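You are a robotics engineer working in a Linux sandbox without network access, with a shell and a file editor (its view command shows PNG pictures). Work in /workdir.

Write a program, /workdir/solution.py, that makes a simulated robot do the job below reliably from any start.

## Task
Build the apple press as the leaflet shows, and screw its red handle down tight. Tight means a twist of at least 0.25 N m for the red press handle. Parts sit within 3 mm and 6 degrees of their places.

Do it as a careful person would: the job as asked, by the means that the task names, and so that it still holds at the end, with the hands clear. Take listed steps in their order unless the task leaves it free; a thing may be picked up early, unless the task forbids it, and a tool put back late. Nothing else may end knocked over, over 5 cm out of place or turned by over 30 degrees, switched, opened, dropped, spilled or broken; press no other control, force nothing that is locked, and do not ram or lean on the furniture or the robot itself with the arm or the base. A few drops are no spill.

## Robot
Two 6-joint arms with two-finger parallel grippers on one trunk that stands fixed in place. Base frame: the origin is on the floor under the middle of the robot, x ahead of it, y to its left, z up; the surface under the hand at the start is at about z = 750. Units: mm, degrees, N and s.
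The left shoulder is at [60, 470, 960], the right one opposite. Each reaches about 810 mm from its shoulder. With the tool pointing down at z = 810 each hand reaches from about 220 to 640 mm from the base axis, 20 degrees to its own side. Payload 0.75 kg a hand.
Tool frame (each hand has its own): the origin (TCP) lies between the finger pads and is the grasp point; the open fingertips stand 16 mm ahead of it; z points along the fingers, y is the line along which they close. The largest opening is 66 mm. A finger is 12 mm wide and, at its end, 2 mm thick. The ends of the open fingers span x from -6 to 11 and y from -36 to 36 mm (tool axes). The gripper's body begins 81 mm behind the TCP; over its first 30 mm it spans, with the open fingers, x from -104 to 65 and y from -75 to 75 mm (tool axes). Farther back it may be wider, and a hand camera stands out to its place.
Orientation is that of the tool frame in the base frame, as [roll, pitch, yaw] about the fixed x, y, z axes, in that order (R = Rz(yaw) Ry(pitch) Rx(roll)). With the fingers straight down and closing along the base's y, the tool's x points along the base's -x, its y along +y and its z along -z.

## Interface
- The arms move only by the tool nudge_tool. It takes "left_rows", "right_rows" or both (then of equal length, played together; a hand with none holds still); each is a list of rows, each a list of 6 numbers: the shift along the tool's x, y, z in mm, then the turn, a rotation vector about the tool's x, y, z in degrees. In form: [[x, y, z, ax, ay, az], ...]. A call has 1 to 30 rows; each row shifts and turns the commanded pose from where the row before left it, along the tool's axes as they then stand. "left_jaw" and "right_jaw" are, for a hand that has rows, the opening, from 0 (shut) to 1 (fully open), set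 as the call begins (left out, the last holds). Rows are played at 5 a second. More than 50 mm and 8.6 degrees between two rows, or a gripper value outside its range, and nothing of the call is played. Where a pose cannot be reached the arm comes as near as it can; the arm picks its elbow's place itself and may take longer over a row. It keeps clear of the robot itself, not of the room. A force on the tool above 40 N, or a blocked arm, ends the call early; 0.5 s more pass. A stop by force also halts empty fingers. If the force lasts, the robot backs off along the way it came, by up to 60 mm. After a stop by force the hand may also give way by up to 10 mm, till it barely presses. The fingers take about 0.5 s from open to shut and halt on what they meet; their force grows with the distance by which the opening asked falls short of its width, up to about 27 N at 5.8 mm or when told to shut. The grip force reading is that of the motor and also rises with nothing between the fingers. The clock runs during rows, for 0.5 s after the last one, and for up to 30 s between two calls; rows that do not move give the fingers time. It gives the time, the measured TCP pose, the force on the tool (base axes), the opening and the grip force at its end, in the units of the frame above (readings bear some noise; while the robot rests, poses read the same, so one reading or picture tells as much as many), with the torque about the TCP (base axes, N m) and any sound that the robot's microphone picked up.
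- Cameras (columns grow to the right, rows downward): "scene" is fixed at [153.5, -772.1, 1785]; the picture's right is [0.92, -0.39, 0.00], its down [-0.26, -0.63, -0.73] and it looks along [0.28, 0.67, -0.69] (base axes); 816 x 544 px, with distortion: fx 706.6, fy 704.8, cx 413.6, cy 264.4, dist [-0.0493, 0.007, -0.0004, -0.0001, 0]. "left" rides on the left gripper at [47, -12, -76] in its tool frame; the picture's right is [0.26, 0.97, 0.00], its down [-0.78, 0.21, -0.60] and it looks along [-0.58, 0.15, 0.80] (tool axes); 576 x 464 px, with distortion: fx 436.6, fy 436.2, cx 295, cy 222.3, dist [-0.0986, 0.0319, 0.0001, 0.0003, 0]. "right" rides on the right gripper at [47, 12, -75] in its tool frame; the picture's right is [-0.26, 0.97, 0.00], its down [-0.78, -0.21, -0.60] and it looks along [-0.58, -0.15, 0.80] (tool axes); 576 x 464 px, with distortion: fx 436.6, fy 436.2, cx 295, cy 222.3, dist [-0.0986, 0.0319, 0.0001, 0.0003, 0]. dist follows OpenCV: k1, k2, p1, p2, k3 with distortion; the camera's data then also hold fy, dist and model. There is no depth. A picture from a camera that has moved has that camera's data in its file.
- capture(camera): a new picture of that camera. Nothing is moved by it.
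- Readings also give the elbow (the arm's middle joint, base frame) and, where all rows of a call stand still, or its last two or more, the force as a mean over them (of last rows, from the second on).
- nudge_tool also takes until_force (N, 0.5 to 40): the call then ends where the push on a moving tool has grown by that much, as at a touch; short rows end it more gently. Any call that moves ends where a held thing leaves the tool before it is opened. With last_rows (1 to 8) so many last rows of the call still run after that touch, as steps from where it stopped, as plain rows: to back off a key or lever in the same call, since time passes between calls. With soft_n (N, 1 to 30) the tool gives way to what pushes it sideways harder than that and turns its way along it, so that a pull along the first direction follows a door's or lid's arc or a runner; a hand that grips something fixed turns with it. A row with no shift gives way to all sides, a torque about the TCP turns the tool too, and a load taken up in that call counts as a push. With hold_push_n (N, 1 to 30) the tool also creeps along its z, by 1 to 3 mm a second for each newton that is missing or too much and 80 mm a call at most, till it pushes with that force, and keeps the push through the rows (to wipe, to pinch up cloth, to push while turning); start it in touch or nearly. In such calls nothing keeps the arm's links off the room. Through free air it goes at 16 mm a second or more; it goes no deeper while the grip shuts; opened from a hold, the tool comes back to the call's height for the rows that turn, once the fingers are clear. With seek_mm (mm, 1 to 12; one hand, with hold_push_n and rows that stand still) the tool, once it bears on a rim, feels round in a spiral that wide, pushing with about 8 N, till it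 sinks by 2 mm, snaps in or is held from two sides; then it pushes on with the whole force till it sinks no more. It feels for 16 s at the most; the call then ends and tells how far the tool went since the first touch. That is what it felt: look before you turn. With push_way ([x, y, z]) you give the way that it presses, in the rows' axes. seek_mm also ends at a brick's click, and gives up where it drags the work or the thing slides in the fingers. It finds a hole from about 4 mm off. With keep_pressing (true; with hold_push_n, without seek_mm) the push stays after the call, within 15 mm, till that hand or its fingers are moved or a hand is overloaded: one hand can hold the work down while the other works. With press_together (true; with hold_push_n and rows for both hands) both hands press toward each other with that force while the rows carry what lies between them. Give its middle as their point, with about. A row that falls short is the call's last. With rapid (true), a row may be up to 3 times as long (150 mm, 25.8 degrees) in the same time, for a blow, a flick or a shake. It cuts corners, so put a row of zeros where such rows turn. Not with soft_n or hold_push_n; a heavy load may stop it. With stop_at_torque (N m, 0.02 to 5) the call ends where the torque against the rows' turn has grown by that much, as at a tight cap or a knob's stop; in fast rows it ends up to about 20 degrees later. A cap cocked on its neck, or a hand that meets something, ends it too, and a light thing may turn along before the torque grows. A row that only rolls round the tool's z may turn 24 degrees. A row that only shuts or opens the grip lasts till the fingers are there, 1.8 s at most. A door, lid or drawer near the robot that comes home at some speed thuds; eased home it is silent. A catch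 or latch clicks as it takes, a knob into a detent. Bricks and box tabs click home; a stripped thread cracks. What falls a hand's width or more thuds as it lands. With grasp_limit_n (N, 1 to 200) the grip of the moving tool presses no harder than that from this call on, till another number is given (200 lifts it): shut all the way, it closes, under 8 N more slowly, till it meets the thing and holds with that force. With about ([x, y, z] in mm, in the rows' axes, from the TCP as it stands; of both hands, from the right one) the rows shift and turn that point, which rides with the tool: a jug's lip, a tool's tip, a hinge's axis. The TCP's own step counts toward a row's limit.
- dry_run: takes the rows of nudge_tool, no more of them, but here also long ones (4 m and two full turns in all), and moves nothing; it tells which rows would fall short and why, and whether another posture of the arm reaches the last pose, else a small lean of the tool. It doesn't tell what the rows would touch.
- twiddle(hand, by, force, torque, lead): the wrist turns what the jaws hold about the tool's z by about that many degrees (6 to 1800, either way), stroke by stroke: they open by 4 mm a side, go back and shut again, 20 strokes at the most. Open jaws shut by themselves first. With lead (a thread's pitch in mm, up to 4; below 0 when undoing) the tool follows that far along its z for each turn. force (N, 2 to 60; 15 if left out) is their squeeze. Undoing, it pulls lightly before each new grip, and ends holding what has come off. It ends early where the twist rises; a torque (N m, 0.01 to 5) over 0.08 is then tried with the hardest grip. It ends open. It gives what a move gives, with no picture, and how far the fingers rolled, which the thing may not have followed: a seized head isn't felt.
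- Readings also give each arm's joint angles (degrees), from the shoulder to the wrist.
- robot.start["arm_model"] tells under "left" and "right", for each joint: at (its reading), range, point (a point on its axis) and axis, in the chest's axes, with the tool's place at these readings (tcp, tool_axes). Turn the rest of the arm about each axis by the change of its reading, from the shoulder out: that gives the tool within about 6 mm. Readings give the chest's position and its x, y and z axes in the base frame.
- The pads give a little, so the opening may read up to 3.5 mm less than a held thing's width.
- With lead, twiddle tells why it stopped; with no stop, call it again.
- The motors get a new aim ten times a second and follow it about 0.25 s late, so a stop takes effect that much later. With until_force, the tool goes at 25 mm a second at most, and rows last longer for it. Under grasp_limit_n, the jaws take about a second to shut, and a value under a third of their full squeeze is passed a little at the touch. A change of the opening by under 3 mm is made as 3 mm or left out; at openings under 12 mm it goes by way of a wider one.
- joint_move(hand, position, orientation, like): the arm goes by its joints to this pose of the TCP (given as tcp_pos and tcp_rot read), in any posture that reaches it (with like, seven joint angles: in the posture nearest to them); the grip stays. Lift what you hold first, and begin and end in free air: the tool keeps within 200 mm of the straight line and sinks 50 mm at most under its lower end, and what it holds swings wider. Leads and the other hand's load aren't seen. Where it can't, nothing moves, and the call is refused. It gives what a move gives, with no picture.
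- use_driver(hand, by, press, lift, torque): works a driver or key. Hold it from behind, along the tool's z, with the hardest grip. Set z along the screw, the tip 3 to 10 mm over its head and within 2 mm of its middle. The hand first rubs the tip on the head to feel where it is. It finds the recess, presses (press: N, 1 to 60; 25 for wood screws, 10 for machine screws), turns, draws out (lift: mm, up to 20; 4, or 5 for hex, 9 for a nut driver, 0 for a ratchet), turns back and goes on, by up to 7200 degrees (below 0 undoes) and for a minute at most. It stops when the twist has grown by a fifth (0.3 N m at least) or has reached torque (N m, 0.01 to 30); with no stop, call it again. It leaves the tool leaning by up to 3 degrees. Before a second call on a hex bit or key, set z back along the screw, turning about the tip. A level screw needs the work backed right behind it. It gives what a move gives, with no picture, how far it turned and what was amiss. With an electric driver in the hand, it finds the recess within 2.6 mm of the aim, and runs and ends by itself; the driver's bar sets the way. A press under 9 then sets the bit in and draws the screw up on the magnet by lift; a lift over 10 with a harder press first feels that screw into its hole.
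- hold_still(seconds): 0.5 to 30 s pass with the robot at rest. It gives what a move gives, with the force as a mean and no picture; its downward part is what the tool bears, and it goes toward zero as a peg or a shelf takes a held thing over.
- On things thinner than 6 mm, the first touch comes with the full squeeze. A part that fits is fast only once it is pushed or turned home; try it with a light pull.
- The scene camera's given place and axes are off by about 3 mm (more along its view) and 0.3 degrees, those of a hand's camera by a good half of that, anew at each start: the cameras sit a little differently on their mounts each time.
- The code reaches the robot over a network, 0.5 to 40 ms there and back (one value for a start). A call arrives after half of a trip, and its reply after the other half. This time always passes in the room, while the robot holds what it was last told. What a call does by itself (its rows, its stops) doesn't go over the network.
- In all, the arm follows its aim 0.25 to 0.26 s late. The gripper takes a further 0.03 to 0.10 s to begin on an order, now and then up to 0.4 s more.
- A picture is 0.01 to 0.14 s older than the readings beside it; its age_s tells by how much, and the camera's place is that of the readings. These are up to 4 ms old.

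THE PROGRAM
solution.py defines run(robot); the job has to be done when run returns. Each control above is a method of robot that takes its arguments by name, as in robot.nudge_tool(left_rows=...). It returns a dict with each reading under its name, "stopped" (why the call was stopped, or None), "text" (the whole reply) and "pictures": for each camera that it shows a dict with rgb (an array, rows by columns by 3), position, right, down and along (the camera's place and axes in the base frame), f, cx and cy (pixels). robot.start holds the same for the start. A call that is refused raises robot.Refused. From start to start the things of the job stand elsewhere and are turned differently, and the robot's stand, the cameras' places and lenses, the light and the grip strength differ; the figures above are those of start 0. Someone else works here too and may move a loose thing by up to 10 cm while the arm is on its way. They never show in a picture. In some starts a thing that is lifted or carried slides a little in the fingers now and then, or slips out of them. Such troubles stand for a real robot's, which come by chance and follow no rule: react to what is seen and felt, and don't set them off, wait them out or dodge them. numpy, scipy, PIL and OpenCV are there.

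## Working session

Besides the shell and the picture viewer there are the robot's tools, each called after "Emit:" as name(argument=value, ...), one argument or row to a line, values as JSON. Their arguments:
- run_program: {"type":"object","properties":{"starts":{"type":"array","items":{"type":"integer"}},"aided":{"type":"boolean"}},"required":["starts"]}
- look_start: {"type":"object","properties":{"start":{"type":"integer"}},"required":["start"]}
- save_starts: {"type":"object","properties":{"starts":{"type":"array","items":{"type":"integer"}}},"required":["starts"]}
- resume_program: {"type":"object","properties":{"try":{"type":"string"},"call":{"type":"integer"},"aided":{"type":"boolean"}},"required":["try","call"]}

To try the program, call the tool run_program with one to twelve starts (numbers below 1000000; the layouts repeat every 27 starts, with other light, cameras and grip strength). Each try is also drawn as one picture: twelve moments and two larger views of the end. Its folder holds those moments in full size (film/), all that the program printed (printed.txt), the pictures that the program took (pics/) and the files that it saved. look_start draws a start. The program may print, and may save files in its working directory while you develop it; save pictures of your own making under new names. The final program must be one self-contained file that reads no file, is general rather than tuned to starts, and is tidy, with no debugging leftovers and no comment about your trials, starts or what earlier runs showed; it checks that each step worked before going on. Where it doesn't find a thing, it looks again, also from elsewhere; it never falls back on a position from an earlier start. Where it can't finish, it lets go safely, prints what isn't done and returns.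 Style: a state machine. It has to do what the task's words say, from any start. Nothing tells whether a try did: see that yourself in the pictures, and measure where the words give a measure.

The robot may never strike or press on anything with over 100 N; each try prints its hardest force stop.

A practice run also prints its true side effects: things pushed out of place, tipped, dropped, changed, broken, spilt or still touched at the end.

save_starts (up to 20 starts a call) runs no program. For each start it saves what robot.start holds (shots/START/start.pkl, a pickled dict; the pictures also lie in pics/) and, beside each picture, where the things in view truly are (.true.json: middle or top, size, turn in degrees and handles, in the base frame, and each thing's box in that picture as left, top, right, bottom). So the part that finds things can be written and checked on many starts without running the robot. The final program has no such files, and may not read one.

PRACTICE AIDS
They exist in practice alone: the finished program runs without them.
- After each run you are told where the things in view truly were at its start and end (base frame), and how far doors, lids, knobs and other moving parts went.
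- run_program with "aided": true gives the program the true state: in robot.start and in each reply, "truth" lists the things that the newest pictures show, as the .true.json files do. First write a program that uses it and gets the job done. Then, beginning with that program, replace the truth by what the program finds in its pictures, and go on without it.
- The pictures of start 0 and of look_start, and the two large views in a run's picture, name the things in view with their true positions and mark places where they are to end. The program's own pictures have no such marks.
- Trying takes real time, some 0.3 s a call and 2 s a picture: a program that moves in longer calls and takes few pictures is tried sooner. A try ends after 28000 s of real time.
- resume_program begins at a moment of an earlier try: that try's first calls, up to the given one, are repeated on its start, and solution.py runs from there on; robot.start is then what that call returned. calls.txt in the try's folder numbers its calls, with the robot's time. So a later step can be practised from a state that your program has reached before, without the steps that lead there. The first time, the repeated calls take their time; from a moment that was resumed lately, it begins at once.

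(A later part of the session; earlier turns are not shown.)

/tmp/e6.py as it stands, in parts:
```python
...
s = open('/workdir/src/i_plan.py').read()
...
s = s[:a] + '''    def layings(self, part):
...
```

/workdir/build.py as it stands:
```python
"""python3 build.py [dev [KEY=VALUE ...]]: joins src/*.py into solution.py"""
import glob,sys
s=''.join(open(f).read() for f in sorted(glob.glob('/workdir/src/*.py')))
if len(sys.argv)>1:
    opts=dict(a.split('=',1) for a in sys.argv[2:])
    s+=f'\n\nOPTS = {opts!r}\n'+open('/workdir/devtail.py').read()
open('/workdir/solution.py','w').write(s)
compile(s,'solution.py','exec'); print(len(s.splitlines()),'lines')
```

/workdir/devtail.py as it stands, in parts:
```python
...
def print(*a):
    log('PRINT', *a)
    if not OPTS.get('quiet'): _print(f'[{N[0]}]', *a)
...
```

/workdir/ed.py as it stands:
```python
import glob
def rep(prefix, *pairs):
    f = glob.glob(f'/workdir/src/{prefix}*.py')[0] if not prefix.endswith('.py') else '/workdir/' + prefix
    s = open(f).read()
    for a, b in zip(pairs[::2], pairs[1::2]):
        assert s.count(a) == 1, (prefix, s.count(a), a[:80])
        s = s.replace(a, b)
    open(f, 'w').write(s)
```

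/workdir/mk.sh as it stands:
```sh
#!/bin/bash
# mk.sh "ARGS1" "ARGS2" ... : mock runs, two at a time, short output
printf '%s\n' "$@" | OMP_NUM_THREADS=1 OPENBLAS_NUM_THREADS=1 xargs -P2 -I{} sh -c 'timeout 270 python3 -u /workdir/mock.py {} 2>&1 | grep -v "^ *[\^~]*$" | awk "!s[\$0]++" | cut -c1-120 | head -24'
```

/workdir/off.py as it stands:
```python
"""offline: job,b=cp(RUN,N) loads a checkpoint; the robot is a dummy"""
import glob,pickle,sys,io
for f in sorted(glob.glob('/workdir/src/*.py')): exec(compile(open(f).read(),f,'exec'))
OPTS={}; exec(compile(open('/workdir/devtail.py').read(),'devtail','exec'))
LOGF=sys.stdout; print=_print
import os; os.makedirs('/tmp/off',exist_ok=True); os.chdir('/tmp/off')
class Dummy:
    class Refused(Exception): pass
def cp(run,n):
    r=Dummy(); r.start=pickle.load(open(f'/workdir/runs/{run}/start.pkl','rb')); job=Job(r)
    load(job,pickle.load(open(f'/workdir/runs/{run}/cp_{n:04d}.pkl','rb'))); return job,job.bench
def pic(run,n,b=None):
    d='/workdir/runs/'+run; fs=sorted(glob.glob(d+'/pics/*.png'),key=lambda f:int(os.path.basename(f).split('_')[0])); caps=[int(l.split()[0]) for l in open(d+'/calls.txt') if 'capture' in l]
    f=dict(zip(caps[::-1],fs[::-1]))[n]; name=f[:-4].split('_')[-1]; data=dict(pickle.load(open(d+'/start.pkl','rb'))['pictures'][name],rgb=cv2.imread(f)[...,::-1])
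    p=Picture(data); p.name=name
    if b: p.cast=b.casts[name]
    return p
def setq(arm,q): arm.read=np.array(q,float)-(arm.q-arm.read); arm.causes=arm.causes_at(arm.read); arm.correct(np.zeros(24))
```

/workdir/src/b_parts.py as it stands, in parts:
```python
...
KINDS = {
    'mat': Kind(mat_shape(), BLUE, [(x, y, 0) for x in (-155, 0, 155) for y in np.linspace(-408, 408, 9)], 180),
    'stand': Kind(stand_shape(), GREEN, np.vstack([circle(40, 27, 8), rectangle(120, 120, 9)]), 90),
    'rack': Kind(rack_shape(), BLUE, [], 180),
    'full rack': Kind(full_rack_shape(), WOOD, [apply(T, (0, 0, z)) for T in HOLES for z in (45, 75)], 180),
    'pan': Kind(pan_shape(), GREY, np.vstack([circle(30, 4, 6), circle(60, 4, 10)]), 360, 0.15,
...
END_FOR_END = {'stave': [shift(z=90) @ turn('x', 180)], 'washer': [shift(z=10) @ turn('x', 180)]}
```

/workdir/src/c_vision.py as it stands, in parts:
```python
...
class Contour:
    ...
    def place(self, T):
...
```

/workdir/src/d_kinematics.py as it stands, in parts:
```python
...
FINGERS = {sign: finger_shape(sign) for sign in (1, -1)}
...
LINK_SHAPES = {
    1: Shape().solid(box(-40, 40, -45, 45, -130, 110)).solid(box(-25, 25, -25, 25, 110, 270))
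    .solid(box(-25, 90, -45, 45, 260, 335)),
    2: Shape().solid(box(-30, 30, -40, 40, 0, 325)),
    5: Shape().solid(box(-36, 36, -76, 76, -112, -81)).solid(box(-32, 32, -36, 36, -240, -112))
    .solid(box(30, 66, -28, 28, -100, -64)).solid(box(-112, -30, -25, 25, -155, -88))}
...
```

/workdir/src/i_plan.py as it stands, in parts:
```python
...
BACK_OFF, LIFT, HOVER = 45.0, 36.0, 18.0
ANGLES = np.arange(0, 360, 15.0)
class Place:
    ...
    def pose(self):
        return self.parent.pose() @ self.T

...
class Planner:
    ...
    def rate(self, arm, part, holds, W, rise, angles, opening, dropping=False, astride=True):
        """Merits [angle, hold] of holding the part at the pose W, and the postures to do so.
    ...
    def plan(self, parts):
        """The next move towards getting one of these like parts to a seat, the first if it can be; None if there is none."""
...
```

```bash
cd /workdir && sed -n 95,229p src/a_geom.py
```

```text
def distinct(features, merits, count, apart, among=800):
    """The indices of the best rows of features that lie apart from each other, best first."""
    ranked, best = np.argsort(-merits)[:among], []
    while len(ranked) and len(best) < count:
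        best.append(ranked[0])
        ranked = ranked[norm(features[ranked] - features[ranked[0]], axis=1) > apart]
    return best


# ---------------------------------------------------------------- shapes

def circle(r, z, n=24):
    a = np.arange(n) * 2 * np.pi / n
    return np.c_[r * np.cos(a), r * np.sin(a), np.full(n, float(z))]


def rectangle(w, h, z, corner=0.0):
    if not corner:
        return np.array([[w, h, 0], [-w, h, 0], [-w, -h, 0], [w, -h, 0]]) / 2 + [0, 0, z]
    arc = circle(corner, 0, 16)
    middles = rectangle(w - 2 * corner, h - 2 * corner, z)
    return np.vstack([m + arc[np.arange(4 * k, 4 * k + 5) % 16] for k, m in enumerate(middles)])


def box(x0, x1, y0, y1, z0, z1):
    return np.array(list(itertools.product((x0, x1), (y0, y1), (z0, z1))), float)


class Shape:
    """A body as convex solids (they hide and obstruct) and the edges that a camera sees."""

    def __init__(self, step=4.0):
        self.step = step
        self.planes, self.first, self.limbs, self.blobs, self.solids = np.zeros((0, 4)), [], [], [], []
        self.points, self.tangents, self.corners = (np.zeros((0, 3)) for _ in range(3))

    def solid(self, *corners):
        corners = np.vstack(corners)
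        hull = ConvexHull(corners)
        self.first.append(len(self.planes))
        self.planes = np.vstack([self.planes, np.unique(hull.equations.round(4), axis=0)])
        self.solids.append(corners[hull.vertices])
        self.corners = np.vstack(self.solids)
        self.middle = (self.corners.min(axis=0) + self.corners.max(axis=0)) / 2
        self.radius = norm(self.corners - self.middle, axis=1).max()
        return self

    def edge(self, points, tangents):
        self.points = np.vstack([self.points, points])
        self.tangents = np.vstack([self.tangents, unit(np.broadcast_to(tangents, points.shape))])
        return self

    def line(self, a, b):
        a, b = np.asarray(a, float), np.asarray(b, float)
        n = max(1, round(norm(b - a) / self.step))
        return self.edge(a + (np.arange(n)[:, None] + 0.5) / n * (b - a), b - a)

    def loop(self, corners):
        for a, b in zip(corners, np.roll(corners, -1, axis=0)):
            self.line(a, b)
        return self

    def rim(self, r, z):
        points = circle(r, z, max(16, round(2 * np.pi * r / self.step)))
        return self.edge(points, np.cross(UP, points))

    def sides(self, low, high):
        for a, b in zip(low, high):
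            self.line(a, b)
        return self

    def rod(self, r0, z0, r1, z1, T=np.eye(4)):
        """A round side whose ends are no edges."""
        self.limbs.append((r0, z0, r1, z1, T))
        return self.solid(apply(T, circle(r0, z0)), apply(T, circle(r1, z1)))

    def blob(self, *corners):
        """A rounded solid, of which only the silhouette shows."""
        self.blobs.append(self.solid(*corners).solids[-1])
        return self

    def drum(self, r, z0, z1, top=None):
        top = r if top is None else top
        return self.rim(r, z0).rim(top, z1).rod(r, z0, top, z1)

    def ring(self, r, bore, z0, z1):
        self.rim(r, z0).rim(r, z1).rim(bore, z0).rim(bore, z1).limbs.append((r, z0, r, z1, np.eye(4)))
        rings = [circle(r, z0), circle(r, z1), circle(bore * 1.009, z0), circle(bore * 1.009, z1)]
        for k in range(24):
            self.solid(*[ring[[k - 1, k]] for ring in rings])
        return self

    def outline(self, eye):
        """Points and tangents of all edges, with the limbs of round sides as seen from eye."""
        points, tangents = [self.points], [self.tangents]
        for r0, z0, r1, z1, T in self.limbs:
            x, y, z = (eye - T[:3, 3]) @ T[:3, :3]
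            r = r0 + (r1 - r0) * (z - z0) / (z1 - z0)
            if abs(r) >= np.hypot(x, y):
                continue
            n = max(1, round((z1 - z0) / self.step))
            for a in np.arctan2(y, x) + np.array([1, -1]) * np.arccos(r / np.hypot(x, y)):
                low, high = apply(T, [[r0 * np.cos(a), r0 * np.sin(a), z0], [r1 * np.cos(a), r1 * np.sin(a), z1]])
                points.append(low + (np.arange(n)[:, None] + 0.5) / n * (high - low))
                tangents.append(np.tile(unit(high - low), (n, 1)))
        for corners in self.blobs:
            ahead = corners.mean(axis=0) - eye
            flat = (corners - eye) * (ahead @ ahead / np.maximum((corners - eye) @ ahead, 1))[:, None]
            ring = ConvexHull(flat @ np.linalg.svd(ahead[None])[2][1:].T).vertices
            ring = np.r_[ring, ring[0]]
            ways = np.diff(flat[ring], axis=0)
            ends = np.r_[0, np.cumsum(norm(ways, axis=1))]
            at = np.arange(0, min(ends[-1], 600), self.step)
            points.append(np.array([np.interp(at, ends, axis) for axis in corners[ring].T]).T)
            tangents.append(unit(ways[np.searchsorted(ends, at, 'right') - 1]))
        return np.vstack(points), np.vstack(tangents)

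    def distance(self, points):
        heights = points @ self.planes[:, :3].T + self.planes[:, 3]
        return np.maximum.reduceat(heights, self.first, axis=1).min(axis=1)

    def hides(self, eye, points, grow):
        """Which points lie behind the solids, each grown by grow mm, as seen from eye."""
        way = points - eye
        nearest = np.clip(way @ (self.middle - eye) / (way ** 2).sum(axis=1), 0, 1)
        hidden = norm(eye + nearest[:, None] * way - self.middle, axis=1) < self.radius + 2 * abs(grow)
        if hidden.any():
            rate = way[hidden] @ self.planes[:, :3].T
            rate[np.abs(rate) < 1e-9] = 1e-9
            at = (grow - self.planes[:, :3] @ eye - self.planes[:, 3]) / rate
            enter = np.maximum.reduceat(np.where(rate < 0, at, 0.0), self.first, axis=1)
            leave = np.minimum.reduceat(np.where(rate > 0, at, 1.0), self.first, axis=1)
            hidden[hidden] = (np.maximum(enter, 0) < np.minimum(leave, 1)).any(axis=1)
        return hidden
```

```bash
cd /workdir && cat src/b_parts.py
```

```text
# ---------------------------------------------------------------- the kit (z = 0 under each part)

TABLE, MAT = 750.0, 12.0
SPINDLE, COLLAR = 170.6, 62.3
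SLOTS = [turn('z', 30 * k) @ shift(52.0) for k in range(12)]
HOLES = [shift(55 * i - 27.5, 45 * j - 112.5) for j in range(6) for i in range(2)]
RACK, BAR = 18.0, 23.2
SEATS = {'pan': 30.0, 'floor': 34.0, 'stave': 34.0, 'hoop': 107.5, 'piston': 64.0, 'washer': 146.0,
         'handle': 166.0}
SCREWED, PITCH = 156.0, 1.75


def mat_shape():
    low, high = rectangle(340, 846, -MAT), rectangle(340, 846, 0)
    return Shape(12).solid(low, high).loop(high)


def stand_shape():
    foot, top = rectangle(162, 162, 0.8, 25.2), rectangle(155.7, 155.7, 11.2, 22.7)
    low, high = rectangle(18.2, 18.2, 30), rectangle(18.2, 18.2, 57.3)
    shape = Shape().solid(foot, top).loop(foot).loop(top).drum(66.3, 11.2, 30, 58.3)
    shape.solid(low, high, rectangle(11, 11, COLLAR)).loop(low).loop(high).sides(low, high)
    return shape.rod(5.8, COLLAR, 5.8, SPINDLE - 2.2).rod(5.8, SPINDLE - 2.2, 3.85, SPINDLE).rim(3.85, SPINDLE)


def rack_shape():
    top = rectangle(84.2, 269.2, RACK, 12.2)
    shape = Shape().solid(rectangle(84.2, 269.2, 0, 12.2), top).loop(top)
    for hole in HOLES:
        shape.loop(apply(hole, rectangle(11.5, 23.6, RACK)))
    return shape


def stave_shape(shape=None, T=np.eye(4)):
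    foot, low, high, top = (apply(T, rectangle(*r)) for r in ((4.6, 16.6, 0), (8, 20, 2.2), (8, 20, 87.8), (4.6, 16.6, 90)))
    return (shape or Shape(3)).solid(foot, low, high, top).loop(foot).loop(low).loop(high).loop(top).sides(low, high)


def full_rack_shape():
    shape = rack_shape()
    for hole in HOLES:
        stave_shape(shape, hole)
    return shape


def pan_shape():
    shape = Shape().ring(80, 76.3, 3.6, 20).solid(circle(80, 0), circle(80, 3.6)).loop(rectangle(18.6, 18.6, 3.6))
    lower = np.abs(np.hypot(*shape.points[:, :2].T) - 80) < 0.1
    shape.points[lower & (shape.points[:, 2] < 4), 2] = 0
    for y in (-11.2, -9.7, 9.7, 11.2):
        shape.line((80, y, 19), (107.5, y, 19))
    return shape.solid(box(79, 107.5, -11.2, 11.2, 4, 19))


def floor_shape():
    shape = Shape(3).drum(65.7, 0, 16).drum(17.4, 16, 30).loop(rectangle(18.6, 18.6, 30))
    for slot in SLOTS:
        shape.loop(apply(slot, rectangle(10.65, 22.7, 16)))
    return shape


def handle_shape():
    dome = [circle(14.45 * np.cos(a * RAD), 28.2 + 3.5 * np.sin(a * RAD)) for a in (-30, 0, 30, 55, 75)]
    ends = [rectangle(w, w, way * x, w / 2 - 2) for way in (1, -1) for w, x in ((12, 46), (9.7, 48.8), (4.8, 50))]
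    bar = apply(shift(z=BAR) @ turn('y', 90), np.vstack(ends))
    return Shape(2.5).rim(14.4, 0).rod(14.4, 0, 14.4, 28.2).blob(*dome).blob(bar)


# A way to hold a part: the tool's pose in the part's frame, the width between the fingers,
# how good it is, and how high over its place the part has to be let go.
Hold = namedtuple('Hold', 'T width merit drop')


def grips(width, lowest, leans, across=0.0, merit=0.0, drop=0.0):
    """Holds from above. The fingers close along the part's x axis, turned by across, and reach down to lowest."""
    found = []
    for lean, roll in itertools.product(leans, (0, 180)):
        T = turn('z', across + 90) @ turn('y', 180 + lean) @ turn('z', roll) @ shift(-2.5, 0, -8)
        tips = apply(T, [[-6, 0, 16], [11, 0, 16]])
        found.append(Hold(shift(z=lowest - tips[:, 2].min()) @ T, width, merit - 0.03 * abs(lean), drop))
    return found


def wall_grips(r, bore, top, lowest, leans):
    """Holds on a round wall; the inner finger spans a chord of it."""
    found = []
    flanks = np.linspace([[-5, 0, 16], [10, 0, 16]], [[-9, 0, -48], [24, 0, -48]], 64).reshape(-1, 3)
    for hold in grips(r - bore, lowest, leans):
        inside = apply(hold.T, flanks)
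        ends = np.percentile(inside[inside[:, 2] < top, 1], (0, 100))
        chord = np.sqrt(bore ** 2 - (np.ptp(ends) / 2) ** 2)
        found.append(hold._replace(T=shift((r + chord) / 2, -ends.mean()) @ hold.T, width=round(r - chord)))
    return found


def lying_grips(width, depth, across):
    """Holds on a stave that lies on its side; the finger tips stop just short of the side on which it lies."""
    found = []
    for z, lean, roll in itertools.product((78, 64, 45), (42, 50, 58, 74, 90), (0, 180)):
        T = turn('y', 180 + lean) @ turn('z', roll)
        tips = apply(T, [[-6, 0, 16], [11, 0, 16]])
        T = turn('z', across + 90) @ shift(1.2 - depth / 2 - tips[:, 0].min(), 0, z - tips[:, 2].mean()) @ T
        found.append(Hold(T, width, 0.0, 0.0))
    return found


def bar_grips():
    """Holds on one end of the handle's bar, from all round it."""
    return [Hold(shift(33, 0, BAR) @ turn('x', side) @ turn('y', 180 + lean) @ turn('z', roll) @ shift(-2.5, 0, -10),
                 12, -0.03 * abs(lean), 0.0)
            for side, lean, roll in itertools.product(range(0, 360, 45), (0, 25, -25), (0, 180))]


def laid(shape, T):
    """The pose in which a shape, turned by T, lies on z = 0 with its middle over the origin."""
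    return shift(*-apply(T, shape.middle * UP)[:2], -apply(T, shape.corners)[:, 2].min()) @ T


class Kind:
    """A kind of part: its shape, its colour at some points inside it, and how it can be held.

    spare holds are for a part that lies awkwardly; toppled are the turns in which it can lie without standing.
    """

    def __init__(self, shape, colour, core, period, kg=0.0, holds=(), sides=15, spare=(), toppled=()):
        self.shape, self.colour, self.core = shape, colour, np.array(core, float)
        self.period, self.kg, self.holds, self.sides = period, kg, holds, sides
        self.spare, self.toppled = list(spare), [laid(shape, T) for T in toppled]
        eyes = np.array([[900.0, 0, 50], [0, 900, 50], [0, 1, 900]])
        self.skin = spread_out(np.vstack([shape.corners] + [shape.outline(eye)[0] for eye in eyes]), 110)
        self.gyration = np.sqrt(self.skin.var(axis=0).sum() - self.skin.var(axis=0))

    def resembles(self, other):
        low, high = np.maximum(self.colour, other.colour)[::2], np.minimum(self.colour, other.colour)[1::2]
        return (high - low).min() > 0.05


# Colours are ranges of log(red / green) and log(green / blue).
MAT_HUE = np.array([-0.155, -0.12])
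GREY, BLUE, GREEN = (-0.1, 0.09, -0.09, 0.1), (-0.7, -0.08, -0.6, -0.06), (-1.2, -0.1, 0.05, 1.0)
WOOD, BRASS, RED = (0.09, 0.6, 0.12, 0.9), (0.0, 0.55, 0.42, 3.0), (0.5, 3.0, -0.4, 0.45)
LEANS = (0, 12, 22, 32, 42, 52, -12, -22, -32, -42, -52)
ROUND = 0

KINDS = {
    'mat': Kind(mat_shape(), BLUE, [(x, y, 0) for x in (-155, 0, 155) for y in np.linspace(-408, 408, 9)], 180),
    'stand': Kind(stand_shape(), GREEN, np.vstack([circle(40, 27, 8), rectangle(120, 120, 9)]), 90),
    'rack': Kind(rack_shape(), BLUE, [], 180),
    'full rack': Kind(full_rack_shape(), WOOD, [apply(T, (0, 0, z)) for T in HOLES for z in (45, 75)], 180),
    'pan': Kind(pan_shape(), GREY, np.vstack([circle(30, 4, 6), circle(60, 4, 10)]), 360, 0.15,
                wall_grips(80, 76.3, 20, 6, LEANS + (62, -62))),
    'floor': Kind(floor_shape(), GREY, np.vstack([circle(30, 16, 6), circle(60, 12, 10)]), 90, 0.15,
                  grips(34.8, 17.5, (46, 52, 58, -46, -52, -58))),
    'stave': Kind(stave_shape(), WOOD, [(0, y, z) for y in (-5, 5) for z in range(5, 90, 10)], 180, 0.01,
                  grips(8, 68, LEANS) + grips(20, 77.5, LEANS, across=90, merit=-2.5, drop=10), 180,
                  lying_grips(20, 8, 90) + lying_grips(8, 20, 0) + lying_grips(8, 12, 0),
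                  [turn('y', 90), turn('y', 90) @ turn('z', 90)]),
    'hoop': Kind(Shape().ring(61.8, 43.2, 0, 19.3), GREY, circle(52.5, 19, 16), ROUND, 0.15,
                 wall_grips(61.8, 43.2, 19.3, 3, LEANS + (62, -62))),
    'piston': Kind(Shape(3).solid(circle(40.3, 0), circle(42, 1.7)).drum(42, 1.7, 8).drum(12.75, 8, 82).rim(6.35, 82), GREEN,
                   np.vstack([circle(30, 8, 8), [(0, 0, z) for z in (30, 50, 70)]]), ROUND, 0.1,
                   grips(25.7, 60, LEANS + (62, -62)), 15, grips(25.7, 52, (62, 72, 90, 110)), [turn('y', 111.6)]),
    'washer': Kind(Shape(2).drum(16, 0, 10).rim(7.4, 10), BRASS, circle(11.5, 8, 8), ROUND, 0.04,
                   grips(32, 1.5, LEANS, drop=13), toppled=[turn('y', 90)]),
    'handle': Kind(handle_shape(), RED, [(x, 0, 23) for x in (-42, -30, -18, 0, 18, 30, 42)] + [(0, 0, 10)], 180, 0.04,
                   grips(28.8, 6, LEANS, across=90), 180, bar_grips(), [turn('y', 90) @ turn('z', 90), turn('y', 175)]),
}
END_FOR_END = {'stave': [shift(z=90) @ turn('x', 180)], 'washer': [shift(z=10) @ turn('x', 180)]}
```

```bash
cd /workdir && cat > e1.py <<'E'
from ed import rep
rep('a', '''        corners = np.vstack(corners)
        hull = ConvexHull(corners)
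        self.first.append(len(self.planes))
        self.planes = np.vstack([self.planes, np.unique(hull.equations.round(4), axis=0)])
''', '''        """Adds the hull of some corners; its sharp edges get a plane of their own, for truer distances."""
        corners = np.vstack(corners)
        hull = ConvexHull(corners)
        sums = (hull.equations[:, None] + hull.equations[hull.neighbors]).reshape(-1, 4)
        sums = sums[norm(sums[:, :3], axis=1) < 1.2]
        planes = np.vstack([hull.equations, sums / norm(sums[:, :3], axis=1)[:, None]])
        self.first.append(len(self.planes))
        self.planes = np.vstack([self.planes, np.unique(planes.round(4), axis=0)])
''')
E
python3 -c "
from off import *
print({k:len(v.shape.planes) for k,v in KINDS.items()}, [len(s.planes) for s in list(FINGERS.values())+list(LINK_SHAPES.values())])"; PYTHONPATH=/workdir python3 e1.py; python3 -c "
from off import *
print({k:len(v.shape.planes) for k,v in KINDS.items()}, [len(s.planes) for s in list(FINGERS.values())+list(LINK_SHAPES.values())])"; python3 t40.py | head -5; cat > t41.py <<'E'
from off import *
job,b=cp('024_start26',227)
job.part=[p for p in b.staves if p.parent is b.mat][0]; print(job.part.pose())
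import time;t=time.time()
m=job.planner.plan([job.part]); print(m and (m.arm.side,m.merit,m.pick_posture,m.place.final), time.time()-t)
part=job.part; kind=part.kind; holds=list(kind.holds)+kind.spare
for name in ('all','none'):
  if name=='none': b.obstacles=lambda but=(): []
  for arm in b.arms:
    for F in [np.eye(4)]+END_FOR_END['stave']:
      mer,q=job.planner.rate(arm,part,holds,part.pose()@F,LIFT,ANGLES%180==0,lambda w:w+9); print(name,arm.side,np.isfinite(mer).sum())
E
python3 t41.py
```

```text
{'mat': 6, 'stand': 110, 'rack': 22, 'full rack': 190, 'pan': 176, 'floor': 52, 'stave': 14, 'hoop': 144, 'piston': 78, 'washer': 26, 'handle': 226} [15, 15, 18, 6, 24]
{'mat': 6, 'stand': 178, 'rack': 22, 'full rack': 190, 'pan': 176, 'floor': 52, 'stave': 14, 'hoop': 144, 'piston': 102, 'washer': 26, 'handle': 226} [16, 16, 18, 6, 24]
[-38.51  63.43  40.58  -8.67  62.09  32.14] [-37.91  56.2   46.49  -8.73  63.48  32.56] [-26.6   37.43  53.48 -15.04 107.44   1.92] [535.31  65.42 818.96] [ 0.11 -0.26 -0.96]
[483.98 176.55 755.83] 19.4066337203206
[483.75 175.92 786.71] 22.37205476204076
[array([-26.6 ,  40.39,  34.66, -17.1 , 122.69,  -2.91]), array([-41.37,  43.68,  47.4 ,  -9.3 ,  62.91,  32.13]), array([-37.91,  56.2 ,  46.49,  -8.73,  63.48,  32.56])] [array([-37.91,  40.2 ,  46.49,  -8.73,  63.48,  32.56]), array([-37.91,  56.2 ,  46.49,  -8.73,  63.48,  32.56])] 0.459369421005249
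[-26.6   40.39  34.66 -17.1  122.69  -2.91] 3.3103987123985945 [30.]
[[ -0.53   0.48  -0.7  638.85]
 [  0.52  -0.47  -0.72  80.05]
 [ -0.67  -0.75   0.   773.22]
 [  0.     0.     0.     1.  ]]
None 0.7652699947357178
all left 0
all left 0
all right 0
all right 0
none left 36
none left 24
none right 18
none right 0
```

```bash
cd /workdir && ./mk.sh "3 stop=3" 2>&1 | tail -5; python3 build.py dev troubles=30 quiet=1 lenient=1 drop=stave:0.07,pan:0.2,floor:0.2,hoop:0.35,piston:0.4,washer:0.4,handle:0.45
```

```text
mock 3 {'stop': '3'}
seated 3 troubles 0 real 62 cpu 63
2602 lines
```

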